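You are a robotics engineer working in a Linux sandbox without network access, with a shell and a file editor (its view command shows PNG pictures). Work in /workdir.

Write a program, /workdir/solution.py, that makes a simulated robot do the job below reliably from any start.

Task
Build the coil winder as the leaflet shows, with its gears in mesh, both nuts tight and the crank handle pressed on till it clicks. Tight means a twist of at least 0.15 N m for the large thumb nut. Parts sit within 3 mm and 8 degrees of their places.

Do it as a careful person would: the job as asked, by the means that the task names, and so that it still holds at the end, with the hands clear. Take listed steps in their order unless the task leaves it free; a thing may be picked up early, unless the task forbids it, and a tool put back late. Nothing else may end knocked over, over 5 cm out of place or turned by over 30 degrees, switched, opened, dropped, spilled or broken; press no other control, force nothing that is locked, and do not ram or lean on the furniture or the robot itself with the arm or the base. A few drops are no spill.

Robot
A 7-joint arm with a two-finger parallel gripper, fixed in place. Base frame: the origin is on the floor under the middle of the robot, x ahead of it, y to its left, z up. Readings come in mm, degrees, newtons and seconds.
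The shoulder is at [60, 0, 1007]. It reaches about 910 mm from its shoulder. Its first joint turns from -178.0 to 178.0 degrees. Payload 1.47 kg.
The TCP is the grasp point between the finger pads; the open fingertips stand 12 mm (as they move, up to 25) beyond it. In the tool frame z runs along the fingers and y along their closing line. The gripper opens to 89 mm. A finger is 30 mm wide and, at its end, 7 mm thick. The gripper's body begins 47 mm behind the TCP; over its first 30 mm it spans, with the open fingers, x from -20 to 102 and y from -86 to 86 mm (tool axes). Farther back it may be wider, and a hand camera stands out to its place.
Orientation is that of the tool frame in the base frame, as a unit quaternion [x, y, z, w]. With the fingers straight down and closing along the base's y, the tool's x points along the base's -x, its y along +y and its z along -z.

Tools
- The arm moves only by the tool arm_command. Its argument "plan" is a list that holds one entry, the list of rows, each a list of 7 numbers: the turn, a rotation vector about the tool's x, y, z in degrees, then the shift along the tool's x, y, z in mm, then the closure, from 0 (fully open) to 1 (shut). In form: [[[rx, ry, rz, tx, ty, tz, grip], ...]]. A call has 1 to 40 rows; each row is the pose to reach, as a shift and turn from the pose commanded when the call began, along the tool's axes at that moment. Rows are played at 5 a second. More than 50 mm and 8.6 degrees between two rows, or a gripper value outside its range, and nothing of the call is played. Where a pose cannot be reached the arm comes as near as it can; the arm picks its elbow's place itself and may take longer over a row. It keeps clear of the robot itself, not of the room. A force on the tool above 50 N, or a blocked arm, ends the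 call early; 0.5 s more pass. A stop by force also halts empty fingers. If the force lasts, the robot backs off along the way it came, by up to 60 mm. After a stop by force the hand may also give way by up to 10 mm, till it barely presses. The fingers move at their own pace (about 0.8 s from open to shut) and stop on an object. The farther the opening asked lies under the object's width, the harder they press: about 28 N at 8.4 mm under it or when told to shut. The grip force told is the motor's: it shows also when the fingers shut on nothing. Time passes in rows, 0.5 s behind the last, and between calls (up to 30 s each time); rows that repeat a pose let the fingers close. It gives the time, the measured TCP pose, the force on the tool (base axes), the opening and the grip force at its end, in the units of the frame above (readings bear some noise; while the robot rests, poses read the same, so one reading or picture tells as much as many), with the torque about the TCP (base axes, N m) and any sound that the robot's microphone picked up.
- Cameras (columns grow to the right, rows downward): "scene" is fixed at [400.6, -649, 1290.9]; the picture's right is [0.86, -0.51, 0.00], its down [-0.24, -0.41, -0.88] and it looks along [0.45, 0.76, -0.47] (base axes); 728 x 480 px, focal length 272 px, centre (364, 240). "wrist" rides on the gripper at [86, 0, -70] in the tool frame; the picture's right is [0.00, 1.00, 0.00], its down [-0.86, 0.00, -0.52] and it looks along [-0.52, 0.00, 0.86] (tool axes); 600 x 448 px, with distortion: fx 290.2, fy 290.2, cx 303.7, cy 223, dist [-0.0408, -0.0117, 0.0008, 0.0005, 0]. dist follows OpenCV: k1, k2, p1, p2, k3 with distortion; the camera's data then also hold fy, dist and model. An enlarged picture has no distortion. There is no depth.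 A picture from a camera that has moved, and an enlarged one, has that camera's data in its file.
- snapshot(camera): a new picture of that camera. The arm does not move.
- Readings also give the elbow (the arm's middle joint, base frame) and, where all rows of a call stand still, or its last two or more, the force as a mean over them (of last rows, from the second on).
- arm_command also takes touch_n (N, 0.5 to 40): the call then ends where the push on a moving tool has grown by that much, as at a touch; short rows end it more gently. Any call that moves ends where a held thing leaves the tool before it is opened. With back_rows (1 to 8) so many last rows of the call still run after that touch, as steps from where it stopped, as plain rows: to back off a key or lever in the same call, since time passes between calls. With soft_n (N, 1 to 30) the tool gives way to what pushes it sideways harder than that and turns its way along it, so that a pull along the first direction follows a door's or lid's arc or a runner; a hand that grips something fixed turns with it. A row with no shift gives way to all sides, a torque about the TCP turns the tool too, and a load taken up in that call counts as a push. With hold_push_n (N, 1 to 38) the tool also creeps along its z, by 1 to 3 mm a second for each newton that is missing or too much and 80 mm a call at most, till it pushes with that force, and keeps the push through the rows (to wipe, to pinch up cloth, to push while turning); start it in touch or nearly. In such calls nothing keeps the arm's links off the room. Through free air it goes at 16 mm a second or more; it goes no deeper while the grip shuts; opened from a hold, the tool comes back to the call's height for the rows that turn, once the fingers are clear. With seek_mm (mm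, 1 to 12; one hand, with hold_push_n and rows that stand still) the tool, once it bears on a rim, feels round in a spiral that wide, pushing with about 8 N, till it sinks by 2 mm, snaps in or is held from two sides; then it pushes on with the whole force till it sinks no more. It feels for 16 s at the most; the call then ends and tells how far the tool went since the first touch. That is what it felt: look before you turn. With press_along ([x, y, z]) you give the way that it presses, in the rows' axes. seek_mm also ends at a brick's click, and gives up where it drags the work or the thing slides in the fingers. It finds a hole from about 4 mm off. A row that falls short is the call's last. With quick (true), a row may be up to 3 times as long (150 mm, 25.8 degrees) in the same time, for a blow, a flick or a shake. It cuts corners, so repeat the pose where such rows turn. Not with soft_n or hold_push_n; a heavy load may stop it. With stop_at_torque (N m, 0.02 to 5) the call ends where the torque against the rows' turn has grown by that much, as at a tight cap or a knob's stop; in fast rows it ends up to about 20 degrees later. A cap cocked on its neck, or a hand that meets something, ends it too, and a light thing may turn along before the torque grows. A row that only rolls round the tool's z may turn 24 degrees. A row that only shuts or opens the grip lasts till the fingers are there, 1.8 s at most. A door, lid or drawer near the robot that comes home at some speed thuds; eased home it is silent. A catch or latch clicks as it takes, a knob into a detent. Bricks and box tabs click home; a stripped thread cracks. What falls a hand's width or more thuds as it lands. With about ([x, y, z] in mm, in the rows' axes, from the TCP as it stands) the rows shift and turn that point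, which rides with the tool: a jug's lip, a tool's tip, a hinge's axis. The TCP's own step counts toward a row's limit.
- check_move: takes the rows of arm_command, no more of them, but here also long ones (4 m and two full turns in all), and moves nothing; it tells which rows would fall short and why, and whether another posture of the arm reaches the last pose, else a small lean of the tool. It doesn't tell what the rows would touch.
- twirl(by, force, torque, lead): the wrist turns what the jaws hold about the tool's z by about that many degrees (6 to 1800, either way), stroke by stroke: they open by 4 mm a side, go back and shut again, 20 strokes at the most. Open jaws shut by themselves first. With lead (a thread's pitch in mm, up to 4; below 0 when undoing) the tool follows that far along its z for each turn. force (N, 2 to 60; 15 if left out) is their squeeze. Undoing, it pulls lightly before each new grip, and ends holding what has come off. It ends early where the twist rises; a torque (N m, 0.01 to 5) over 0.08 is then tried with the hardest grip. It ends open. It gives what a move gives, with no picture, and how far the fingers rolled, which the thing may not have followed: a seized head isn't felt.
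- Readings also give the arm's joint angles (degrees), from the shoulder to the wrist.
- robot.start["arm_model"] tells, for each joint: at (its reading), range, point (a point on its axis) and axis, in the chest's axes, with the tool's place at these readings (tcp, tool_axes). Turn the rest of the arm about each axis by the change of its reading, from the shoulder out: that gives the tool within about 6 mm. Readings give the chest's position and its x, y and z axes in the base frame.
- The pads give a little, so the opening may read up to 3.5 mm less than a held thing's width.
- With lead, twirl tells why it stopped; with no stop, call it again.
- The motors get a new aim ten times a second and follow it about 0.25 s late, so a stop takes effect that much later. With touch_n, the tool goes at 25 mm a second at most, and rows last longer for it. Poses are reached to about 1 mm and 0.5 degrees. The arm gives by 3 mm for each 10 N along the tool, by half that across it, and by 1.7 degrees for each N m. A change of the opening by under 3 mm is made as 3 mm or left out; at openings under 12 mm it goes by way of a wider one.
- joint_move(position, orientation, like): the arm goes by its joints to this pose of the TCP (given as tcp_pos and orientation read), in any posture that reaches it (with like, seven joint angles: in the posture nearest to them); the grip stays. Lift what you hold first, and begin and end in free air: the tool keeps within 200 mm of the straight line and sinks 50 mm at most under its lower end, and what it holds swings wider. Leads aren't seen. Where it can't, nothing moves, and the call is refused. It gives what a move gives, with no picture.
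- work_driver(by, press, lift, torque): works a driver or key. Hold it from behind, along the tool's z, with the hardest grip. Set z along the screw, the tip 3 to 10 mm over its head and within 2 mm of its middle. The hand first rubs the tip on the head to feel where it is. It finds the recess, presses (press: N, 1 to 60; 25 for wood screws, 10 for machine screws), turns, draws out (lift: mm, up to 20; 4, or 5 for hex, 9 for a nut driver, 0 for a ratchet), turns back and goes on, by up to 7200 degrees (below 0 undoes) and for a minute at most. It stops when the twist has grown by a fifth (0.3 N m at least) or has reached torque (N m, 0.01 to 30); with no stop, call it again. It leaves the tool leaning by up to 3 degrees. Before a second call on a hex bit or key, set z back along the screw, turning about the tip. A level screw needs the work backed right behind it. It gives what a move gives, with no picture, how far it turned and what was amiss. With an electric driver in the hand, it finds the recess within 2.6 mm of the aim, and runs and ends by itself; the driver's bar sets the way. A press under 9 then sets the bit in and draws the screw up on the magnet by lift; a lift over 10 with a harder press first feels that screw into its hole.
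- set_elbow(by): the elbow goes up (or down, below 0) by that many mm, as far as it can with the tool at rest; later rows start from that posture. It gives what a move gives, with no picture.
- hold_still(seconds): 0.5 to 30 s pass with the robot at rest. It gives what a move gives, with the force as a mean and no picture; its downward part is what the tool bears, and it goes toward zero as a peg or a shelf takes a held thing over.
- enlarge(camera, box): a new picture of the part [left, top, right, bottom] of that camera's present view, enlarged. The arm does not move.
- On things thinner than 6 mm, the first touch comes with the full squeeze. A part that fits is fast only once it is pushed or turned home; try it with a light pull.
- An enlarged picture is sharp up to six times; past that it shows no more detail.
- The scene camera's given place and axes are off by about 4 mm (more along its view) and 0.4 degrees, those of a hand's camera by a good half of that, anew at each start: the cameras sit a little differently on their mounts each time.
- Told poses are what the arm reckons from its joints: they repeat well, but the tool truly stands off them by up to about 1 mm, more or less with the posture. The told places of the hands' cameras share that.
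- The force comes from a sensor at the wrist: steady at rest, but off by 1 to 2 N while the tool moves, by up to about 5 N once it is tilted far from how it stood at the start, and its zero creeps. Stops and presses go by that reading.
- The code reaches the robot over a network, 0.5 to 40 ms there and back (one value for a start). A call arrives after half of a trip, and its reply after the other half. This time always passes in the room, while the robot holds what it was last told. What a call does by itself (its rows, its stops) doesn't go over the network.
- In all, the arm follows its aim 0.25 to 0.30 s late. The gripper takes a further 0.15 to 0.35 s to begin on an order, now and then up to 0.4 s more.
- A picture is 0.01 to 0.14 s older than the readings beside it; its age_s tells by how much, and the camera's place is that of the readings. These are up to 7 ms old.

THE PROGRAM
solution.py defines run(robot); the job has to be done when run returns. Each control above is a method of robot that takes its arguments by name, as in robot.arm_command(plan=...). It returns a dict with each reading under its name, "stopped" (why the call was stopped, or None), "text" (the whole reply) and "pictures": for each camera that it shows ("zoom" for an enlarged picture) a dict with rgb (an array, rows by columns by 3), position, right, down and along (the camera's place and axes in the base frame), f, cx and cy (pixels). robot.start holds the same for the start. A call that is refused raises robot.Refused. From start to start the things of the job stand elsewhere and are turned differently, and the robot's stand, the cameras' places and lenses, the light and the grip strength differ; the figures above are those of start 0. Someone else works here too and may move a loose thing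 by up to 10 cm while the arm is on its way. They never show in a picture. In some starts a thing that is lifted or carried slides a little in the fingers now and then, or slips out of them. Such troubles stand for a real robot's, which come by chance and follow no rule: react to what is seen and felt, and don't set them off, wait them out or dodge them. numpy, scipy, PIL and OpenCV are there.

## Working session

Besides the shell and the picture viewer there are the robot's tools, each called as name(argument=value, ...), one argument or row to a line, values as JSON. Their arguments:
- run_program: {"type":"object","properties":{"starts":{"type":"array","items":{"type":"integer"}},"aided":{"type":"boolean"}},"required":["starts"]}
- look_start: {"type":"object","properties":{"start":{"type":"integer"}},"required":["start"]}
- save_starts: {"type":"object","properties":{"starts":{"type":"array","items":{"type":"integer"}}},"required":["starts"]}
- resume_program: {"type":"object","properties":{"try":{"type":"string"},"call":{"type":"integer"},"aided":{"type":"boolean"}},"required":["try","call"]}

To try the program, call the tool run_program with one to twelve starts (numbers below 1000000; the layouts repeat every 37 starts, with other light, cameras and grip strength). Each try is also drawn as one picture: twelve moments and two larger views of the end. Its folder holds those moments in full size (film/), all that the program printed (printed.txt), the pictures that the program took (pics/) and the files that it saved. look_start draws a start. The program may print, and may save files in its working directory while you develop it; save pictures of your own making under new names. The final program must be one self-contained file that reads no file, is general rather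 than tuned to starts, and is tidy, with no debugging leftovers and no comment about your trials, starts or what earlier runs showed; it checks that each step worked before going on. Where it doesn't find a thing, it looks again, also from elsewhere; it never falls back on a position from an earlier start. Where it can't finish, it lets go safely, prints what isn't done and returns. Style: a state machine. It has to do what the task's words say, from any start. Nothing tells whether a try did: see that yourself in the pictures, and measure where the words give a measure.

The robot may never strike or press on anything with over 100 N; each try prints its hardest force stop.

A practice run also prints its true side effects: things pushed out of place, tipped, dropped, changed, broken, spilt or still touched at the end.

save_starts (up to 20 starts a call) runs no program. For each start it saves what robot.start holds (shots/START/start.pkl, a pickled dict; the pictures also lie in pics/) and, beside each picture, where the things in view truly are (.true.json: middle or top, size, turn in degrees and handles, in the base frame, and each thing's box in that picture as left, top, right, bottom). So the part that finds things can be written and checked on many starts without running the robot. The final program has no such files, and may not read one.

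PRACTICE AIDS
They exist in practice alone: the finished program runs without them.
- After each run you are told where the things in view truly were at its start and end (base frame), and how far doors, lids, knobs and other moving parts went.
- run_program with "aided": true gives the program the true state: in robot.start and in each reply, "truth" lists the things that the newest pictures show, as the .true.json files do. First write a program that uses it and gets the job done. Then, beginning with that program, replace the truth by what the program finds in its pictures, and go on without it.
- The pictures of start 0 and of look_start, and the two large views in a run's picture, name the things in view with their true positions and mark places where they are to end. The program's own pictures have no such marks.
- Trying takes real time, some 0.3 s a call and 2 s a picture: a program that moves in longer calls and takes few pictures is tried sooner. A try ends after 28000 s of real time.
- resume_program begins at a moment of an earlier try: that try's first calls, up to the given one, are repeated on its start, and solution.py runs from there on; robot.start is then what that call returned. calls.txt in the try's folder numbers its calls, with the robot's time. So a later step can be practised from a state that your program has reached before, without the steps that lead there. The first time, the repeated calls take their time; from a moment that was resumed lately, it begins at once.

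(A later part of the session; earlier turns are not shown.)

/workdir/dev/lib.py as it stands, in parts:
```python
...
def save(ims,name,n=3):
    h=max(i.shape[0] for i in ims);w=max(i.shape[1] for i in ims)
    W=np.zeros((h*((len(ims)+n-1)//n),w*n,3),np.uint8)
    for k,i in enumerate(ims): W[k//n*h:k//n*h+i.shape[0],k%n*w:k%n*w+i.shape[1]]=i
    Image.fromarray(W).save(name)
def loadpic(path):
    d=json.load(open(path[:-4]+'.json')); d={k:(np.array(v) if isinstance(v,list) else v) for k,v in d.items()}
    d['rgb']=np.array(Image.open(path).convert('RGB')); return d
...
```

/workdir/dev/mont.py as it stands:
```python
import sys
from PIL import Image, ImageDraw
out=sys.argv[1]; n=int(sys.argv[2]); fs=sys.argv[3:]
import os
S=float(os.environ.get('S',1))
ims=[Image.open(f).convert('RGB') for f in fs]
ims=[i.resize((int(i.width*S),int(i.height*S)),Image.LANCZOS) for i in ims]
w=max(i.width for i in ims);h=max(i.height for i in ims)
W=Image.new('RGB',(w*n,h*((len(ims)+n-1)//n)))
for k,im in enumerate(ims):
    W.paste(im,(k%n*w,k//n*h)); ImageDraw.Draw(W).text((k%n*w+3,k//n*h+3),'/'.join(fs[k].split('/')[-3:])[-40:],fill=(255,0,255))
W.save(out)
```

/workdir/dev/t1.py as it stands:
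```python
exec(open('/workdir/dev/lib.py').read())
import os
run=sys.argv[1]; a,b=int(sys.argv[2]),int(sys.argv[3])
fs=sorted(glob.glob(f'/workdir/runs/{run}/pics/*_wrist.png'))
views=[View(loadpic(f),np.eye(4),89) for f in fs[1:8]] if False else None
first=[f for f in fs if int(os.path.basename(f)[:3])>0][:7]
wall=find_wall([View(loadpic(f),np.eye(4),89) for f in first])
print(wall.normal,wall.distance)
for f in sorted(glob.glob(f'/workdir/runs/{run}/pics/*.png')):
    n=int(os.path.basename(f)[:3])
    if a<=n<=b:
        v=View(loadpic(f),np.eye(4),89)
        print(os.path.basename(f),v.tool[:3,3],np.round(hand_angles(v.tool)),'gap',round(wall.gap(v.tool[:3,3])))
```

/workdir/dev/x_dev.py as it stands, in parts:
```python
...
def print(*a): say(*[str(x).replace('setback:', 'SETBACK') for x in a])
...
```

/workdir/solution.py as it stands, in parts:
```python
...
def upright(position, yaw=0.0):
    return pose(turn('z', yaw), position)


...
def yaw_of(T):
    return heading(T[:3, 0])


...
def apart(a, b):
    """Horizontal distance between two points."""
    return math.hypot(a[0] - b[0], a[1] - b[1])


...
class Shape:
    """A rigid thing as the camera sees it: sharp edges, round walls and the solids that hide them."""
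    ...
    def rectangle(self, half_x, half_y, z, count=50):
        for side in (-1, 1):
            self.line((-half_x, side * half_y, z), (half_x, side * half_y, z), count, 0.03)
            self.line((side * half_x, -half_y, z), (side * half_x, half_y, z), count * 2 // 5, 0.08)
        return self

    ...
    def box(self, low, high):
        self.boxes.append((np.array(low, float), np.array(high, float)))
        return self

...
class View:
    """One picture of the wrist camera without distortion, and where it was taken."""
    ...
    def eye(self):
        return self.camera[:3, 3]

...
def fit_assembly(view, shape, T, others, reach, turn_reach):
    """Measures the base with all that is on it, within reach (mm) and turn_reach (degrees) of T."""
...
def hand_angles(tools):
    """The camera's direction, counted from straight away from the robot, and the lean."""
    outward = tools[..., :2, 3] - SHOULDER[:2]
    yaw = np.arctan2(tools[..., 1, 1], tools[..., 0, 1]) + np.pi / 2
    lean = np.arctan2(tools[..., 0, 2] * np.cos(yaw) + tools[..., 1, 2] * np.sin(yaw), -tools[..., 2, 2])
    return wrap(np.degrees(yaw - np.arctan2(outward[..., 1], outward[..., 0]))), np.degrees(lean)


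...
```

```bash
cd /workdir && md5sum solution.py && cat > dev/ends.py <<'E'
import sys,glob
from PIL import Image, ImageDraw
runs=sorted(glob.glob('/workdir/runs/'+sys.argv[1]+'_start*'),key=lambda r:int(r.split('start')[1]))
W=Image.new('RGB',(420*4,260*((len(runs)+3)//4)))
for k,r in enumerate(runs):
    im=Image.open(r+'/film.png').convert('RGB').crop((750,610,1170,870)); ImageDraw.Draw(im).text((4,4),r.split('start')[1],fill=(255,0,0))
    W.paste(im,(k%4*420,k//4*260))
W.save('/workdir/dev/ends.png')
E
python3 dev/ends.py 043; cat > dev/t8.py <<'E'
exec(open('/workdir/dev/lib.py').read())
import os
run=sys.argv[1]; T=upright((float(sys.argv[2]),float(sys.argv[3]),730),float(sys.argv[4]))
shape=Shape().rectangle(105.5,44.5,12,100).rectangle(106,45,0.3).box((-106,-45,0),(106,45,12))
for f in sorted(glob.glob(f'/workdir/runs/{run}/pics/*_wrist.png'))[8:]:
    v=View(loadpic(f),np.eye(4),30)
    if apart(v.tool[:3,3],T[:3,3])<130:
        fit=fit_assembly(v,shape,T,(),14,5)
        print(os.path.basename(f),v.tool[:3,3].round(),np.round(hand_angles(v.tool)),'base',fit.T[:2,3].round(1),round(yaw_of(fit.T),1),round(fit.quality,2))
E
python3 dev/t8.py 043_start188 689 324 -79
```

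```text
e5fd6ecc95280ae11d36bbc76567e630  solution.py
047_wrist.png [646. 300. 837.] [34.  4.] base [688.3 323.2] -79.0 0.86
058_wrist.png [680. 360. 829.] [31.  4.] base [686.  323.8] -79.0 0.79
076_wrist.png [696. 216. 830.] [62.  1.] base [688.3 323.4] -79.0 0.96
091_wrist.png [696. 286. 810.] [57.  1.] base [687.7 322.5] -79.0 0.98
109_wrist.png [668. 287. 842.] [46. 25.] base [687.5 324. ] -79.1 0.81
120_wrist.png [688. 322. 824.] [45. 25.] base [685.2 324.9] -79.2 0.9
127_wrist.png [567. 300. 834.] [40.  4.] base [688.2 322. ] -79.1 0.84
138_wrist.png [668. 237. 841.] [53.  4.] base [688.5 323.4] -79.1 1.0
151_wrist.png [696. 285. 833.] [50.  4.] base [688.  323.3] -79.0 0.97
154_wrist.png [593. 375. 831.] [ 5. 12.] base [687.7 324.3] -79.1 0.91
165_wrist.png [671. 352. 839.] [51. 12.] base [687.3 323.3] -79.1 0.9
175_wrist.png [671. 407. 821.] [48. 12.] base [685.3 322.6] -79.3 1.0
201_wrist.png [706. 237. 820.] [61.  4.] base [688.  323.2] -79.0 0.97
220_wrist.png [654. 262. 828.] [77.  4.] base [688.9 322.2] -79.1 0.63
236_wrist.png [689. 323. 827.] [74.  4.] base [679.4 321.7] -82.7 0.75
239_wrist.png [684. 324. 840.] [-27.  15.] base [679.4 323.6] -82.9 0.75
254_wrist.png [669. 364. 834.] [70. 12.] base [679.1 320.6] -82.8 0.71
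389_wrist.png [669. 405. 852.] [46. 13.] base [677.  319.3] -82.7 0.92
405_wrist.png [726. 212. 832.] [137.   0.] base [682.2 313. ] -82.9 0.89
587_wrist.png [692. 233. 850.] [132.   0.] base [681.7 314.8] -83.0 0.85
602_wrist.png [675. 301. 828.] [51.  4.] base [677.3 327.1] -82.6 0.86
611_wrist.png [674. 357. 844.] [47.  4.] base [677.6 318.9] -82.7 0.74
625_wrist.png [685. 212. 843.] [73.  0.] base [680.  319.7] -82.5 0.9
633_wrist.png [686. 283. 848.] [68.  0.] base [678.3 319.5] -82.7 0.85
650_wrist.png [612. 226. 829.] [-2.  8.] base [681.1 316.9] -82.1 0.81
698_wrist.png [672. 321. 856.] [50.  8.] base [677.4 322.7] -82.7 0.77
706_wrist.png [672. 376. 864.] [46.  8.] base [677.2 319.6] -82.7 0.95
722_wrist.png [673. 377. 875.] [28.  6.] base [677.4 322.2] -82.6 0.75
```

```bash
cd /workdir && python3 dev/t1.py 043_start188 203 242 | cut -c1-80; ls runs/043_start188/pics/2[1-3]*.png | tr '\n' ' '; sed -n '205,232p' runs/043_start188/calls.txt | tr '\n' ';'
```

```text
[ 1. -0.  0.] 773.0
205_wrist.png [687.58  85.93 832.64] [-8.  8.] gap 86
209_zoom.png [708.81  89.51 766.26] [-94.   4.] gap 65
210_zoom.png [708.82  89.51 766.26] [-94.   4.] gap 65
214_zoom.png [709.19  89.26 831.48] [-93.   4.] gap 64
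215_zoom.png [709.19  89.36 831.48] [-93.   4.] gap 64
218_zoom.png [654.5  261.82 828.53] [77.  4.] gap 120
219_zoom.png [654.5  261.82 828.52] [77.  4.] gap 120
220_wrist.png [654.49 261.81 828.33] [77.  4.] gap 120
221_zoom.png [654.39 261.81 828.33] [77.  4.] gap 120
222_zoom.png [654.39 261.81 828.33] [77.  4.] gap 120
223_zoom.png [654.39 261.81 828.33] [77.  4.] gap 120
226_zoom.png [689.   323.22 823.74] [74.  4.] gap 85
227_zoom.png [689.   323.23 823.73] [74.  4.] gap 85
231_zoom.png [689.92 322.56 805.08] [74.  5.] gap 84
232_zoom.png [689.9  322.56 804.88] [74.  5.] gap 85
236_wrist.png [688.91 322.83 827.23] [74.  4.] gap 86
239_wrist.png [684.05 324.12 839.89] [-27.  15.] gap 90
240_zoom.png [684.05 324.12 839.79] [-27.  15.] gap 90
241_zoom.png [684.05 324.12 839.79] [-27.  15.] gap 90
runs/043_start188/pics/210_zoom.png runs/043_start188/pics/214_zoom.png runs/043_start188/pics/215_zoom.png runs/043_start188/pics/218_zoom.png runs/043_start188/pics/219_zoom.png runs/043_start188/pics/220_wrist.png runs/043_start188/pics/221_zoom.png runs/043_start188/pics/222_zoom.png runs/043_start188/pics/223_zoom.png runs/043_start188/pics/226_zoom.png runs/043_start188/pics/227_zoom.png runs/043_start188/pics/231_zoom.png runs/043_start188/pics/232_zoom.png runs/043_start188/pics/236_wrist.png runs/043_start188/pics/239_wrist.png 205 299.9 s arm_command;206 300.0 s snapshot;207 300.2 s enlarge;208 300.2 s enlarge;209 305.4 s arm_command;210 305.4 s snapshot;211 305.6 s enlarge;212 307.9 s arm_command;213 311.2 s arm_command;214 311.2 s enlarge;215 312.8 s arm_command;216 314.8 s arm_command;217 314.8 s enlarge;218 320.4 s arm_command;219 320.4 s enlarge;220 320.4 s snapshot;221 320.7 s enlarge;222 322.1 s arm_command;223 322.1 s enlarge;224 323.1 s arm_command;225 324.0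 s arm_command;226 325.4 s arm_command;227 329.7 s arm_command;228 331.1 s arm_command;229 333.4 s arm_command;230 334.8 s arm_command;231 335.5 s arm_command;232 336.3 s arm_command;
```

View /workdir/dev/ends.png

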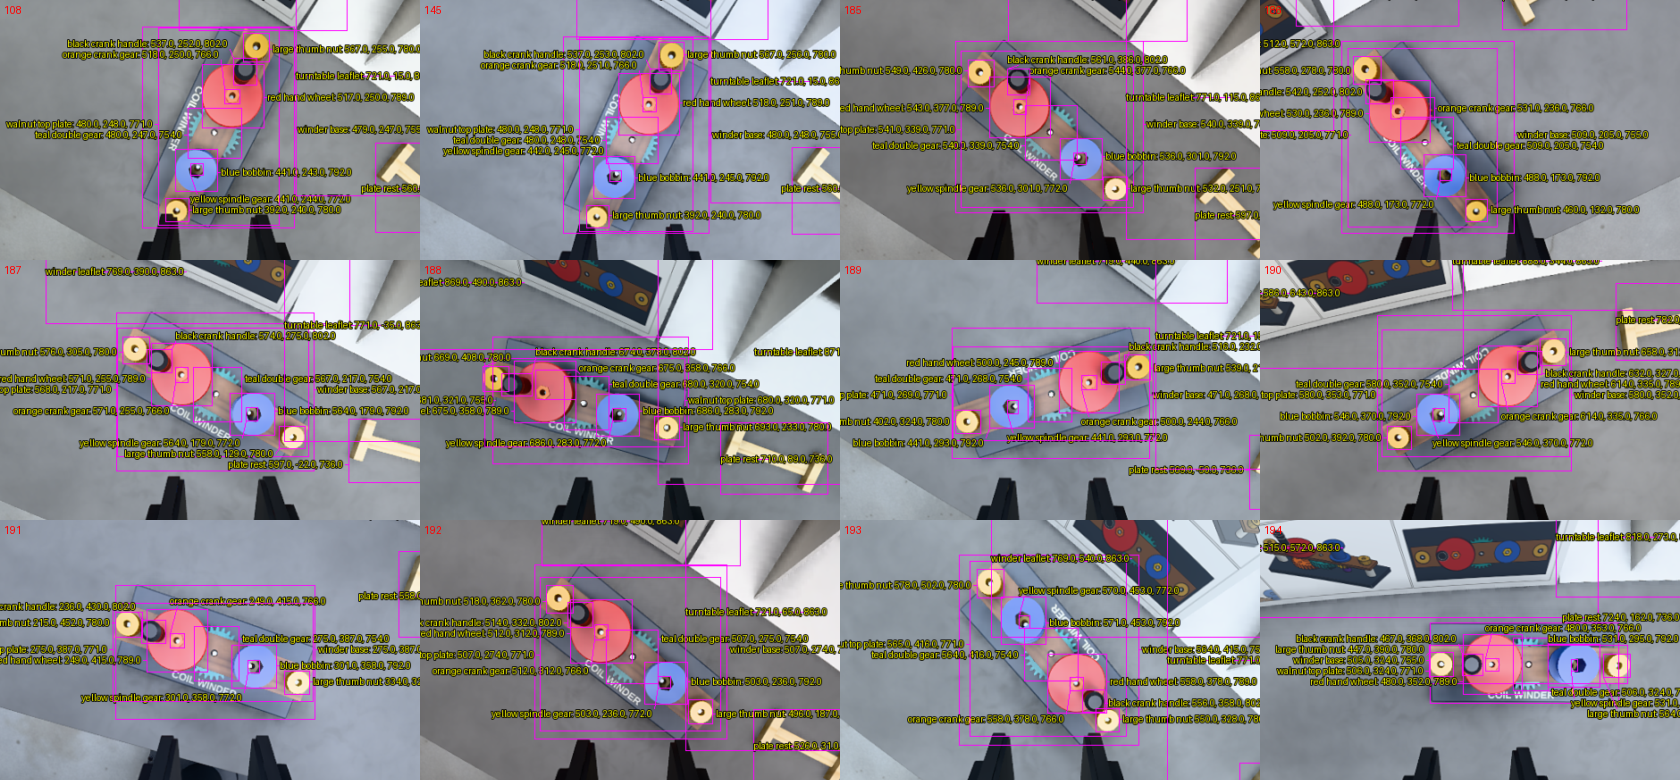

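```bash
cd /workdir && P=runs/043_start188/pics; S=0.6 python3 dev/mont.py dev/m.png 3 $P/220_wrist.png $P/226_zoom.png $P/227_zoom.png $P/236_wrist.png $P/231_zoom.png $P/232_zoom.png
```

```text
(no output)
```

View /workdir/dev/m.png

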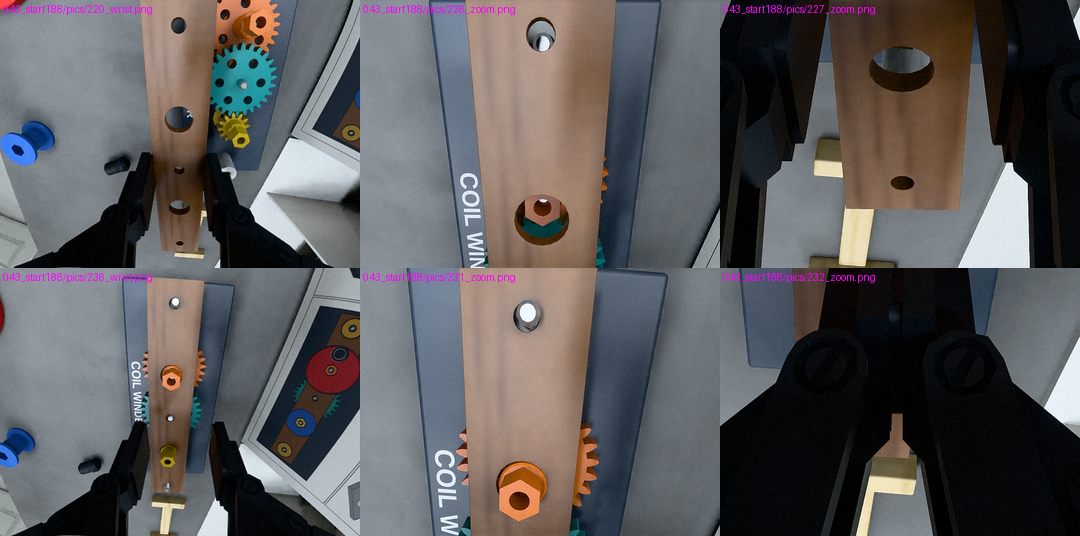

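```bash
cd /workdir && md5sum solution.py keep/solution_043.py && wc -l solution.py && python3 -m py_compile solution.py && echo compiled && grep -nE "open\(|pickle|truth|imwrite|imread|np\.load|np\.save|json|os\.|sys\." solution.py | head -20; echo ---; grep -nE "^(import|from) " solution.py; echo ---; grep -niE "start [0-9]|run 0|trial|earlier run|debug|TODO" solution.py | head; echo ---; sed -n 1,40p solution.py; echo ...; tail -70 solution.py
```

```text
e5fd6ecc95280ae11d36bbc76567e630  solution.py
e5fd6ecc95280ae11d36bbc76567e630  keep/solution_043.py
2159 solution.py
compiled
---
13:import functools
14:import itertools
15:import math
17:import cv2
18:import numpy as np
19:from scipy.optimize import least_squares
20:from scipy.spatial.distance import cdist
21:from scipy.spatial.transform import Rotation
---
---
"""Builds the coil winder of the leaflet.

The kit is described by its shapes. Its parts are found by their colours in the wrist camera's pictures, and measured
by fitting the shapes' edges to enlarged pictures. The state machine Job takes each of STEPS through these states:

    survey -> find_base -> next_step -> locate -> pick -> aim -> insert -> release -> check -> next_step ... -> retire

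A part that lies fallen or awkwardly goes pick -> set_down -> locate first, and one that is hemmed in goes
pick -> drag -> locate. A nut goes insert -> screw -> release, the handle check -> press -> check. A state whose
outcome is not seen or felt raises a Setback, which leads to recover, and from there to looking again (inspect, locate,
search_base, refind_base, survey) or, after too many, to give_up.
"""
import functools
import itertools
import math

import cv2
import numpy as np
from scipy.optimize import least_squares
from scipy.spatial.distance import cdist
from scipy.spatial.transform import Rotation


# ---------------------------------------------------------------- poses (4 x 4, mm)

UP = np.array([0.0, 0.0, 1.0])


def pose(rotation=None, position=(0.0, 0.0, 0.0)):
    T = np.eye(4)
    if rotation is not None:
        T[:3, :3] = rotation
    T[:3, 3] = position
    return T


def turn(axis, degrees):
    """Rotation matrix about 'x', 'y' or 'z'."""
    c, s = math.cos(math.radians(degrees)), math.sin(math.radians(degrees))
    return np.array({'x': [[1, 0, 0], [0, c, -s], [0, s, c]],
...
        if over > (5.5 if kind is HANDLE else 2.6) or self.presses > 1 and not arm.clicked:
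            self.part = upright(fit.T[:3, 3], yaw_of(fit.T))
            return self.pick
        room.fitted[step] = upright(apply(inverse(room.base), seat[:3, 3]), yaw_of(inverse(room.base) @ fit.T))
        return self.press if kind is HANDLE and not arm.clicked else self.next_step

    def press(self):
        """Presses on the handle with the shut fingertips, harder and harder until it clicks."""
        arm, tool = self.arm, pressing_pose(self.room, apply(self.seat, (0, 0, HANDLE.height)))
        arm.grip, self.presses = 1.0, self.presses + 1
        self.go(shifted(tool, 22 * UP))
        zero, pushed = arm.force[2], np.zeros(3)
        if not arm.feel(shifted(tool, -9 * UP), 4, 1.5):
            raise Setback('the handle is not felt on its pin')
        while not arm.clicked and arm.force[2] - zero < HARDEST_PRESS and pushed[2] > -70:
            step = np.r_[tool[:2, 3] - arm.tool[:2, 3], -3.5]
            if arm.play([shifted(arm.aim, step * k / 4) for k in (1, 2, 3, 4, 4)]):
                break
            pushed += step
        arm.move(shifted(arm.aim, -pushed), shifted(arm.aim, 35 * UP - pushed), mm=15.0)
        if not arm.clicked:
            raise Setback('the handle does not click')
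        print('the handle has clicked home')
        arm.open_to(release_opening(HANDLE))
        return self.check

    # ------------------------------------------------------------ states: when things go wrong, and the end

    def recover(self):
        """Backs off after a setback, and decides how to go on."""
        arm, room = self.arm, self.room
        if self.held is not None and arm.opening < self.grasp.width - 6:
            self.held = None
        if self.held is None:
            arm.open_to(max(arm.opening, self.grasp.width + SNUG_PLAY if self.grasp else 0))
        arm.rise(max(0.0, room.ceiling() - apply(arm.tool, self.outline())[:, 2].min()))
        if room.base is None:
            return self.survey
        if self.base_lost:
            return self.refind_base
        if self.held is not None:
            if self.attempts >= MOST_ATTEMPTS:
                self.grasp.rests, self.looks = self.any_rests(), 0
            return self.aim if self.grasp.rests is None else self.set_down
        self.robot.hold_still(seconds=2)
        self.glance()
        return self.inspect if self.looks > 0 else self.locate

    def give_up(self):
        """Says what is left undone, and puts down what is held."""
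        print('not done:', '; '.join(step.name for step in STEPS[STEPS.index(self.step):]))
        if self.held is not None:
            self.put_down(self.any_rests())
        return self.retire

    def retire(self):
        """Takes the hand well clear of the work."""
        arm = self.arm
        arm.open_to(arm.opening + 6)
        self.held = None
        arm.rise(30)
        if self.room.base is not None:
            self.overlook_base()


def run(robot):
    job = Job(robot)
    state = job.survey
    while state:
        state = job.advance(state)
```

```bash
cd /workdir && ls; echo; d=$(ls -d */ | tr -d / ); ls -d */*043* 2>/dev/null | head -30
```

```text
__pycache__
dev
keep
pics
runs
shots
solution.py
src
start0

keep/solution_043.py
keep/src_043
runs/043_start108
runs/043_start145
runs/043_start185
runs/043_start186
runs/043_start187
runs/043_start188
runs/043_start189
runs/043_start190
runs/043_start191
runs/043_start192
runs/043_start193
runs/043_start194
```

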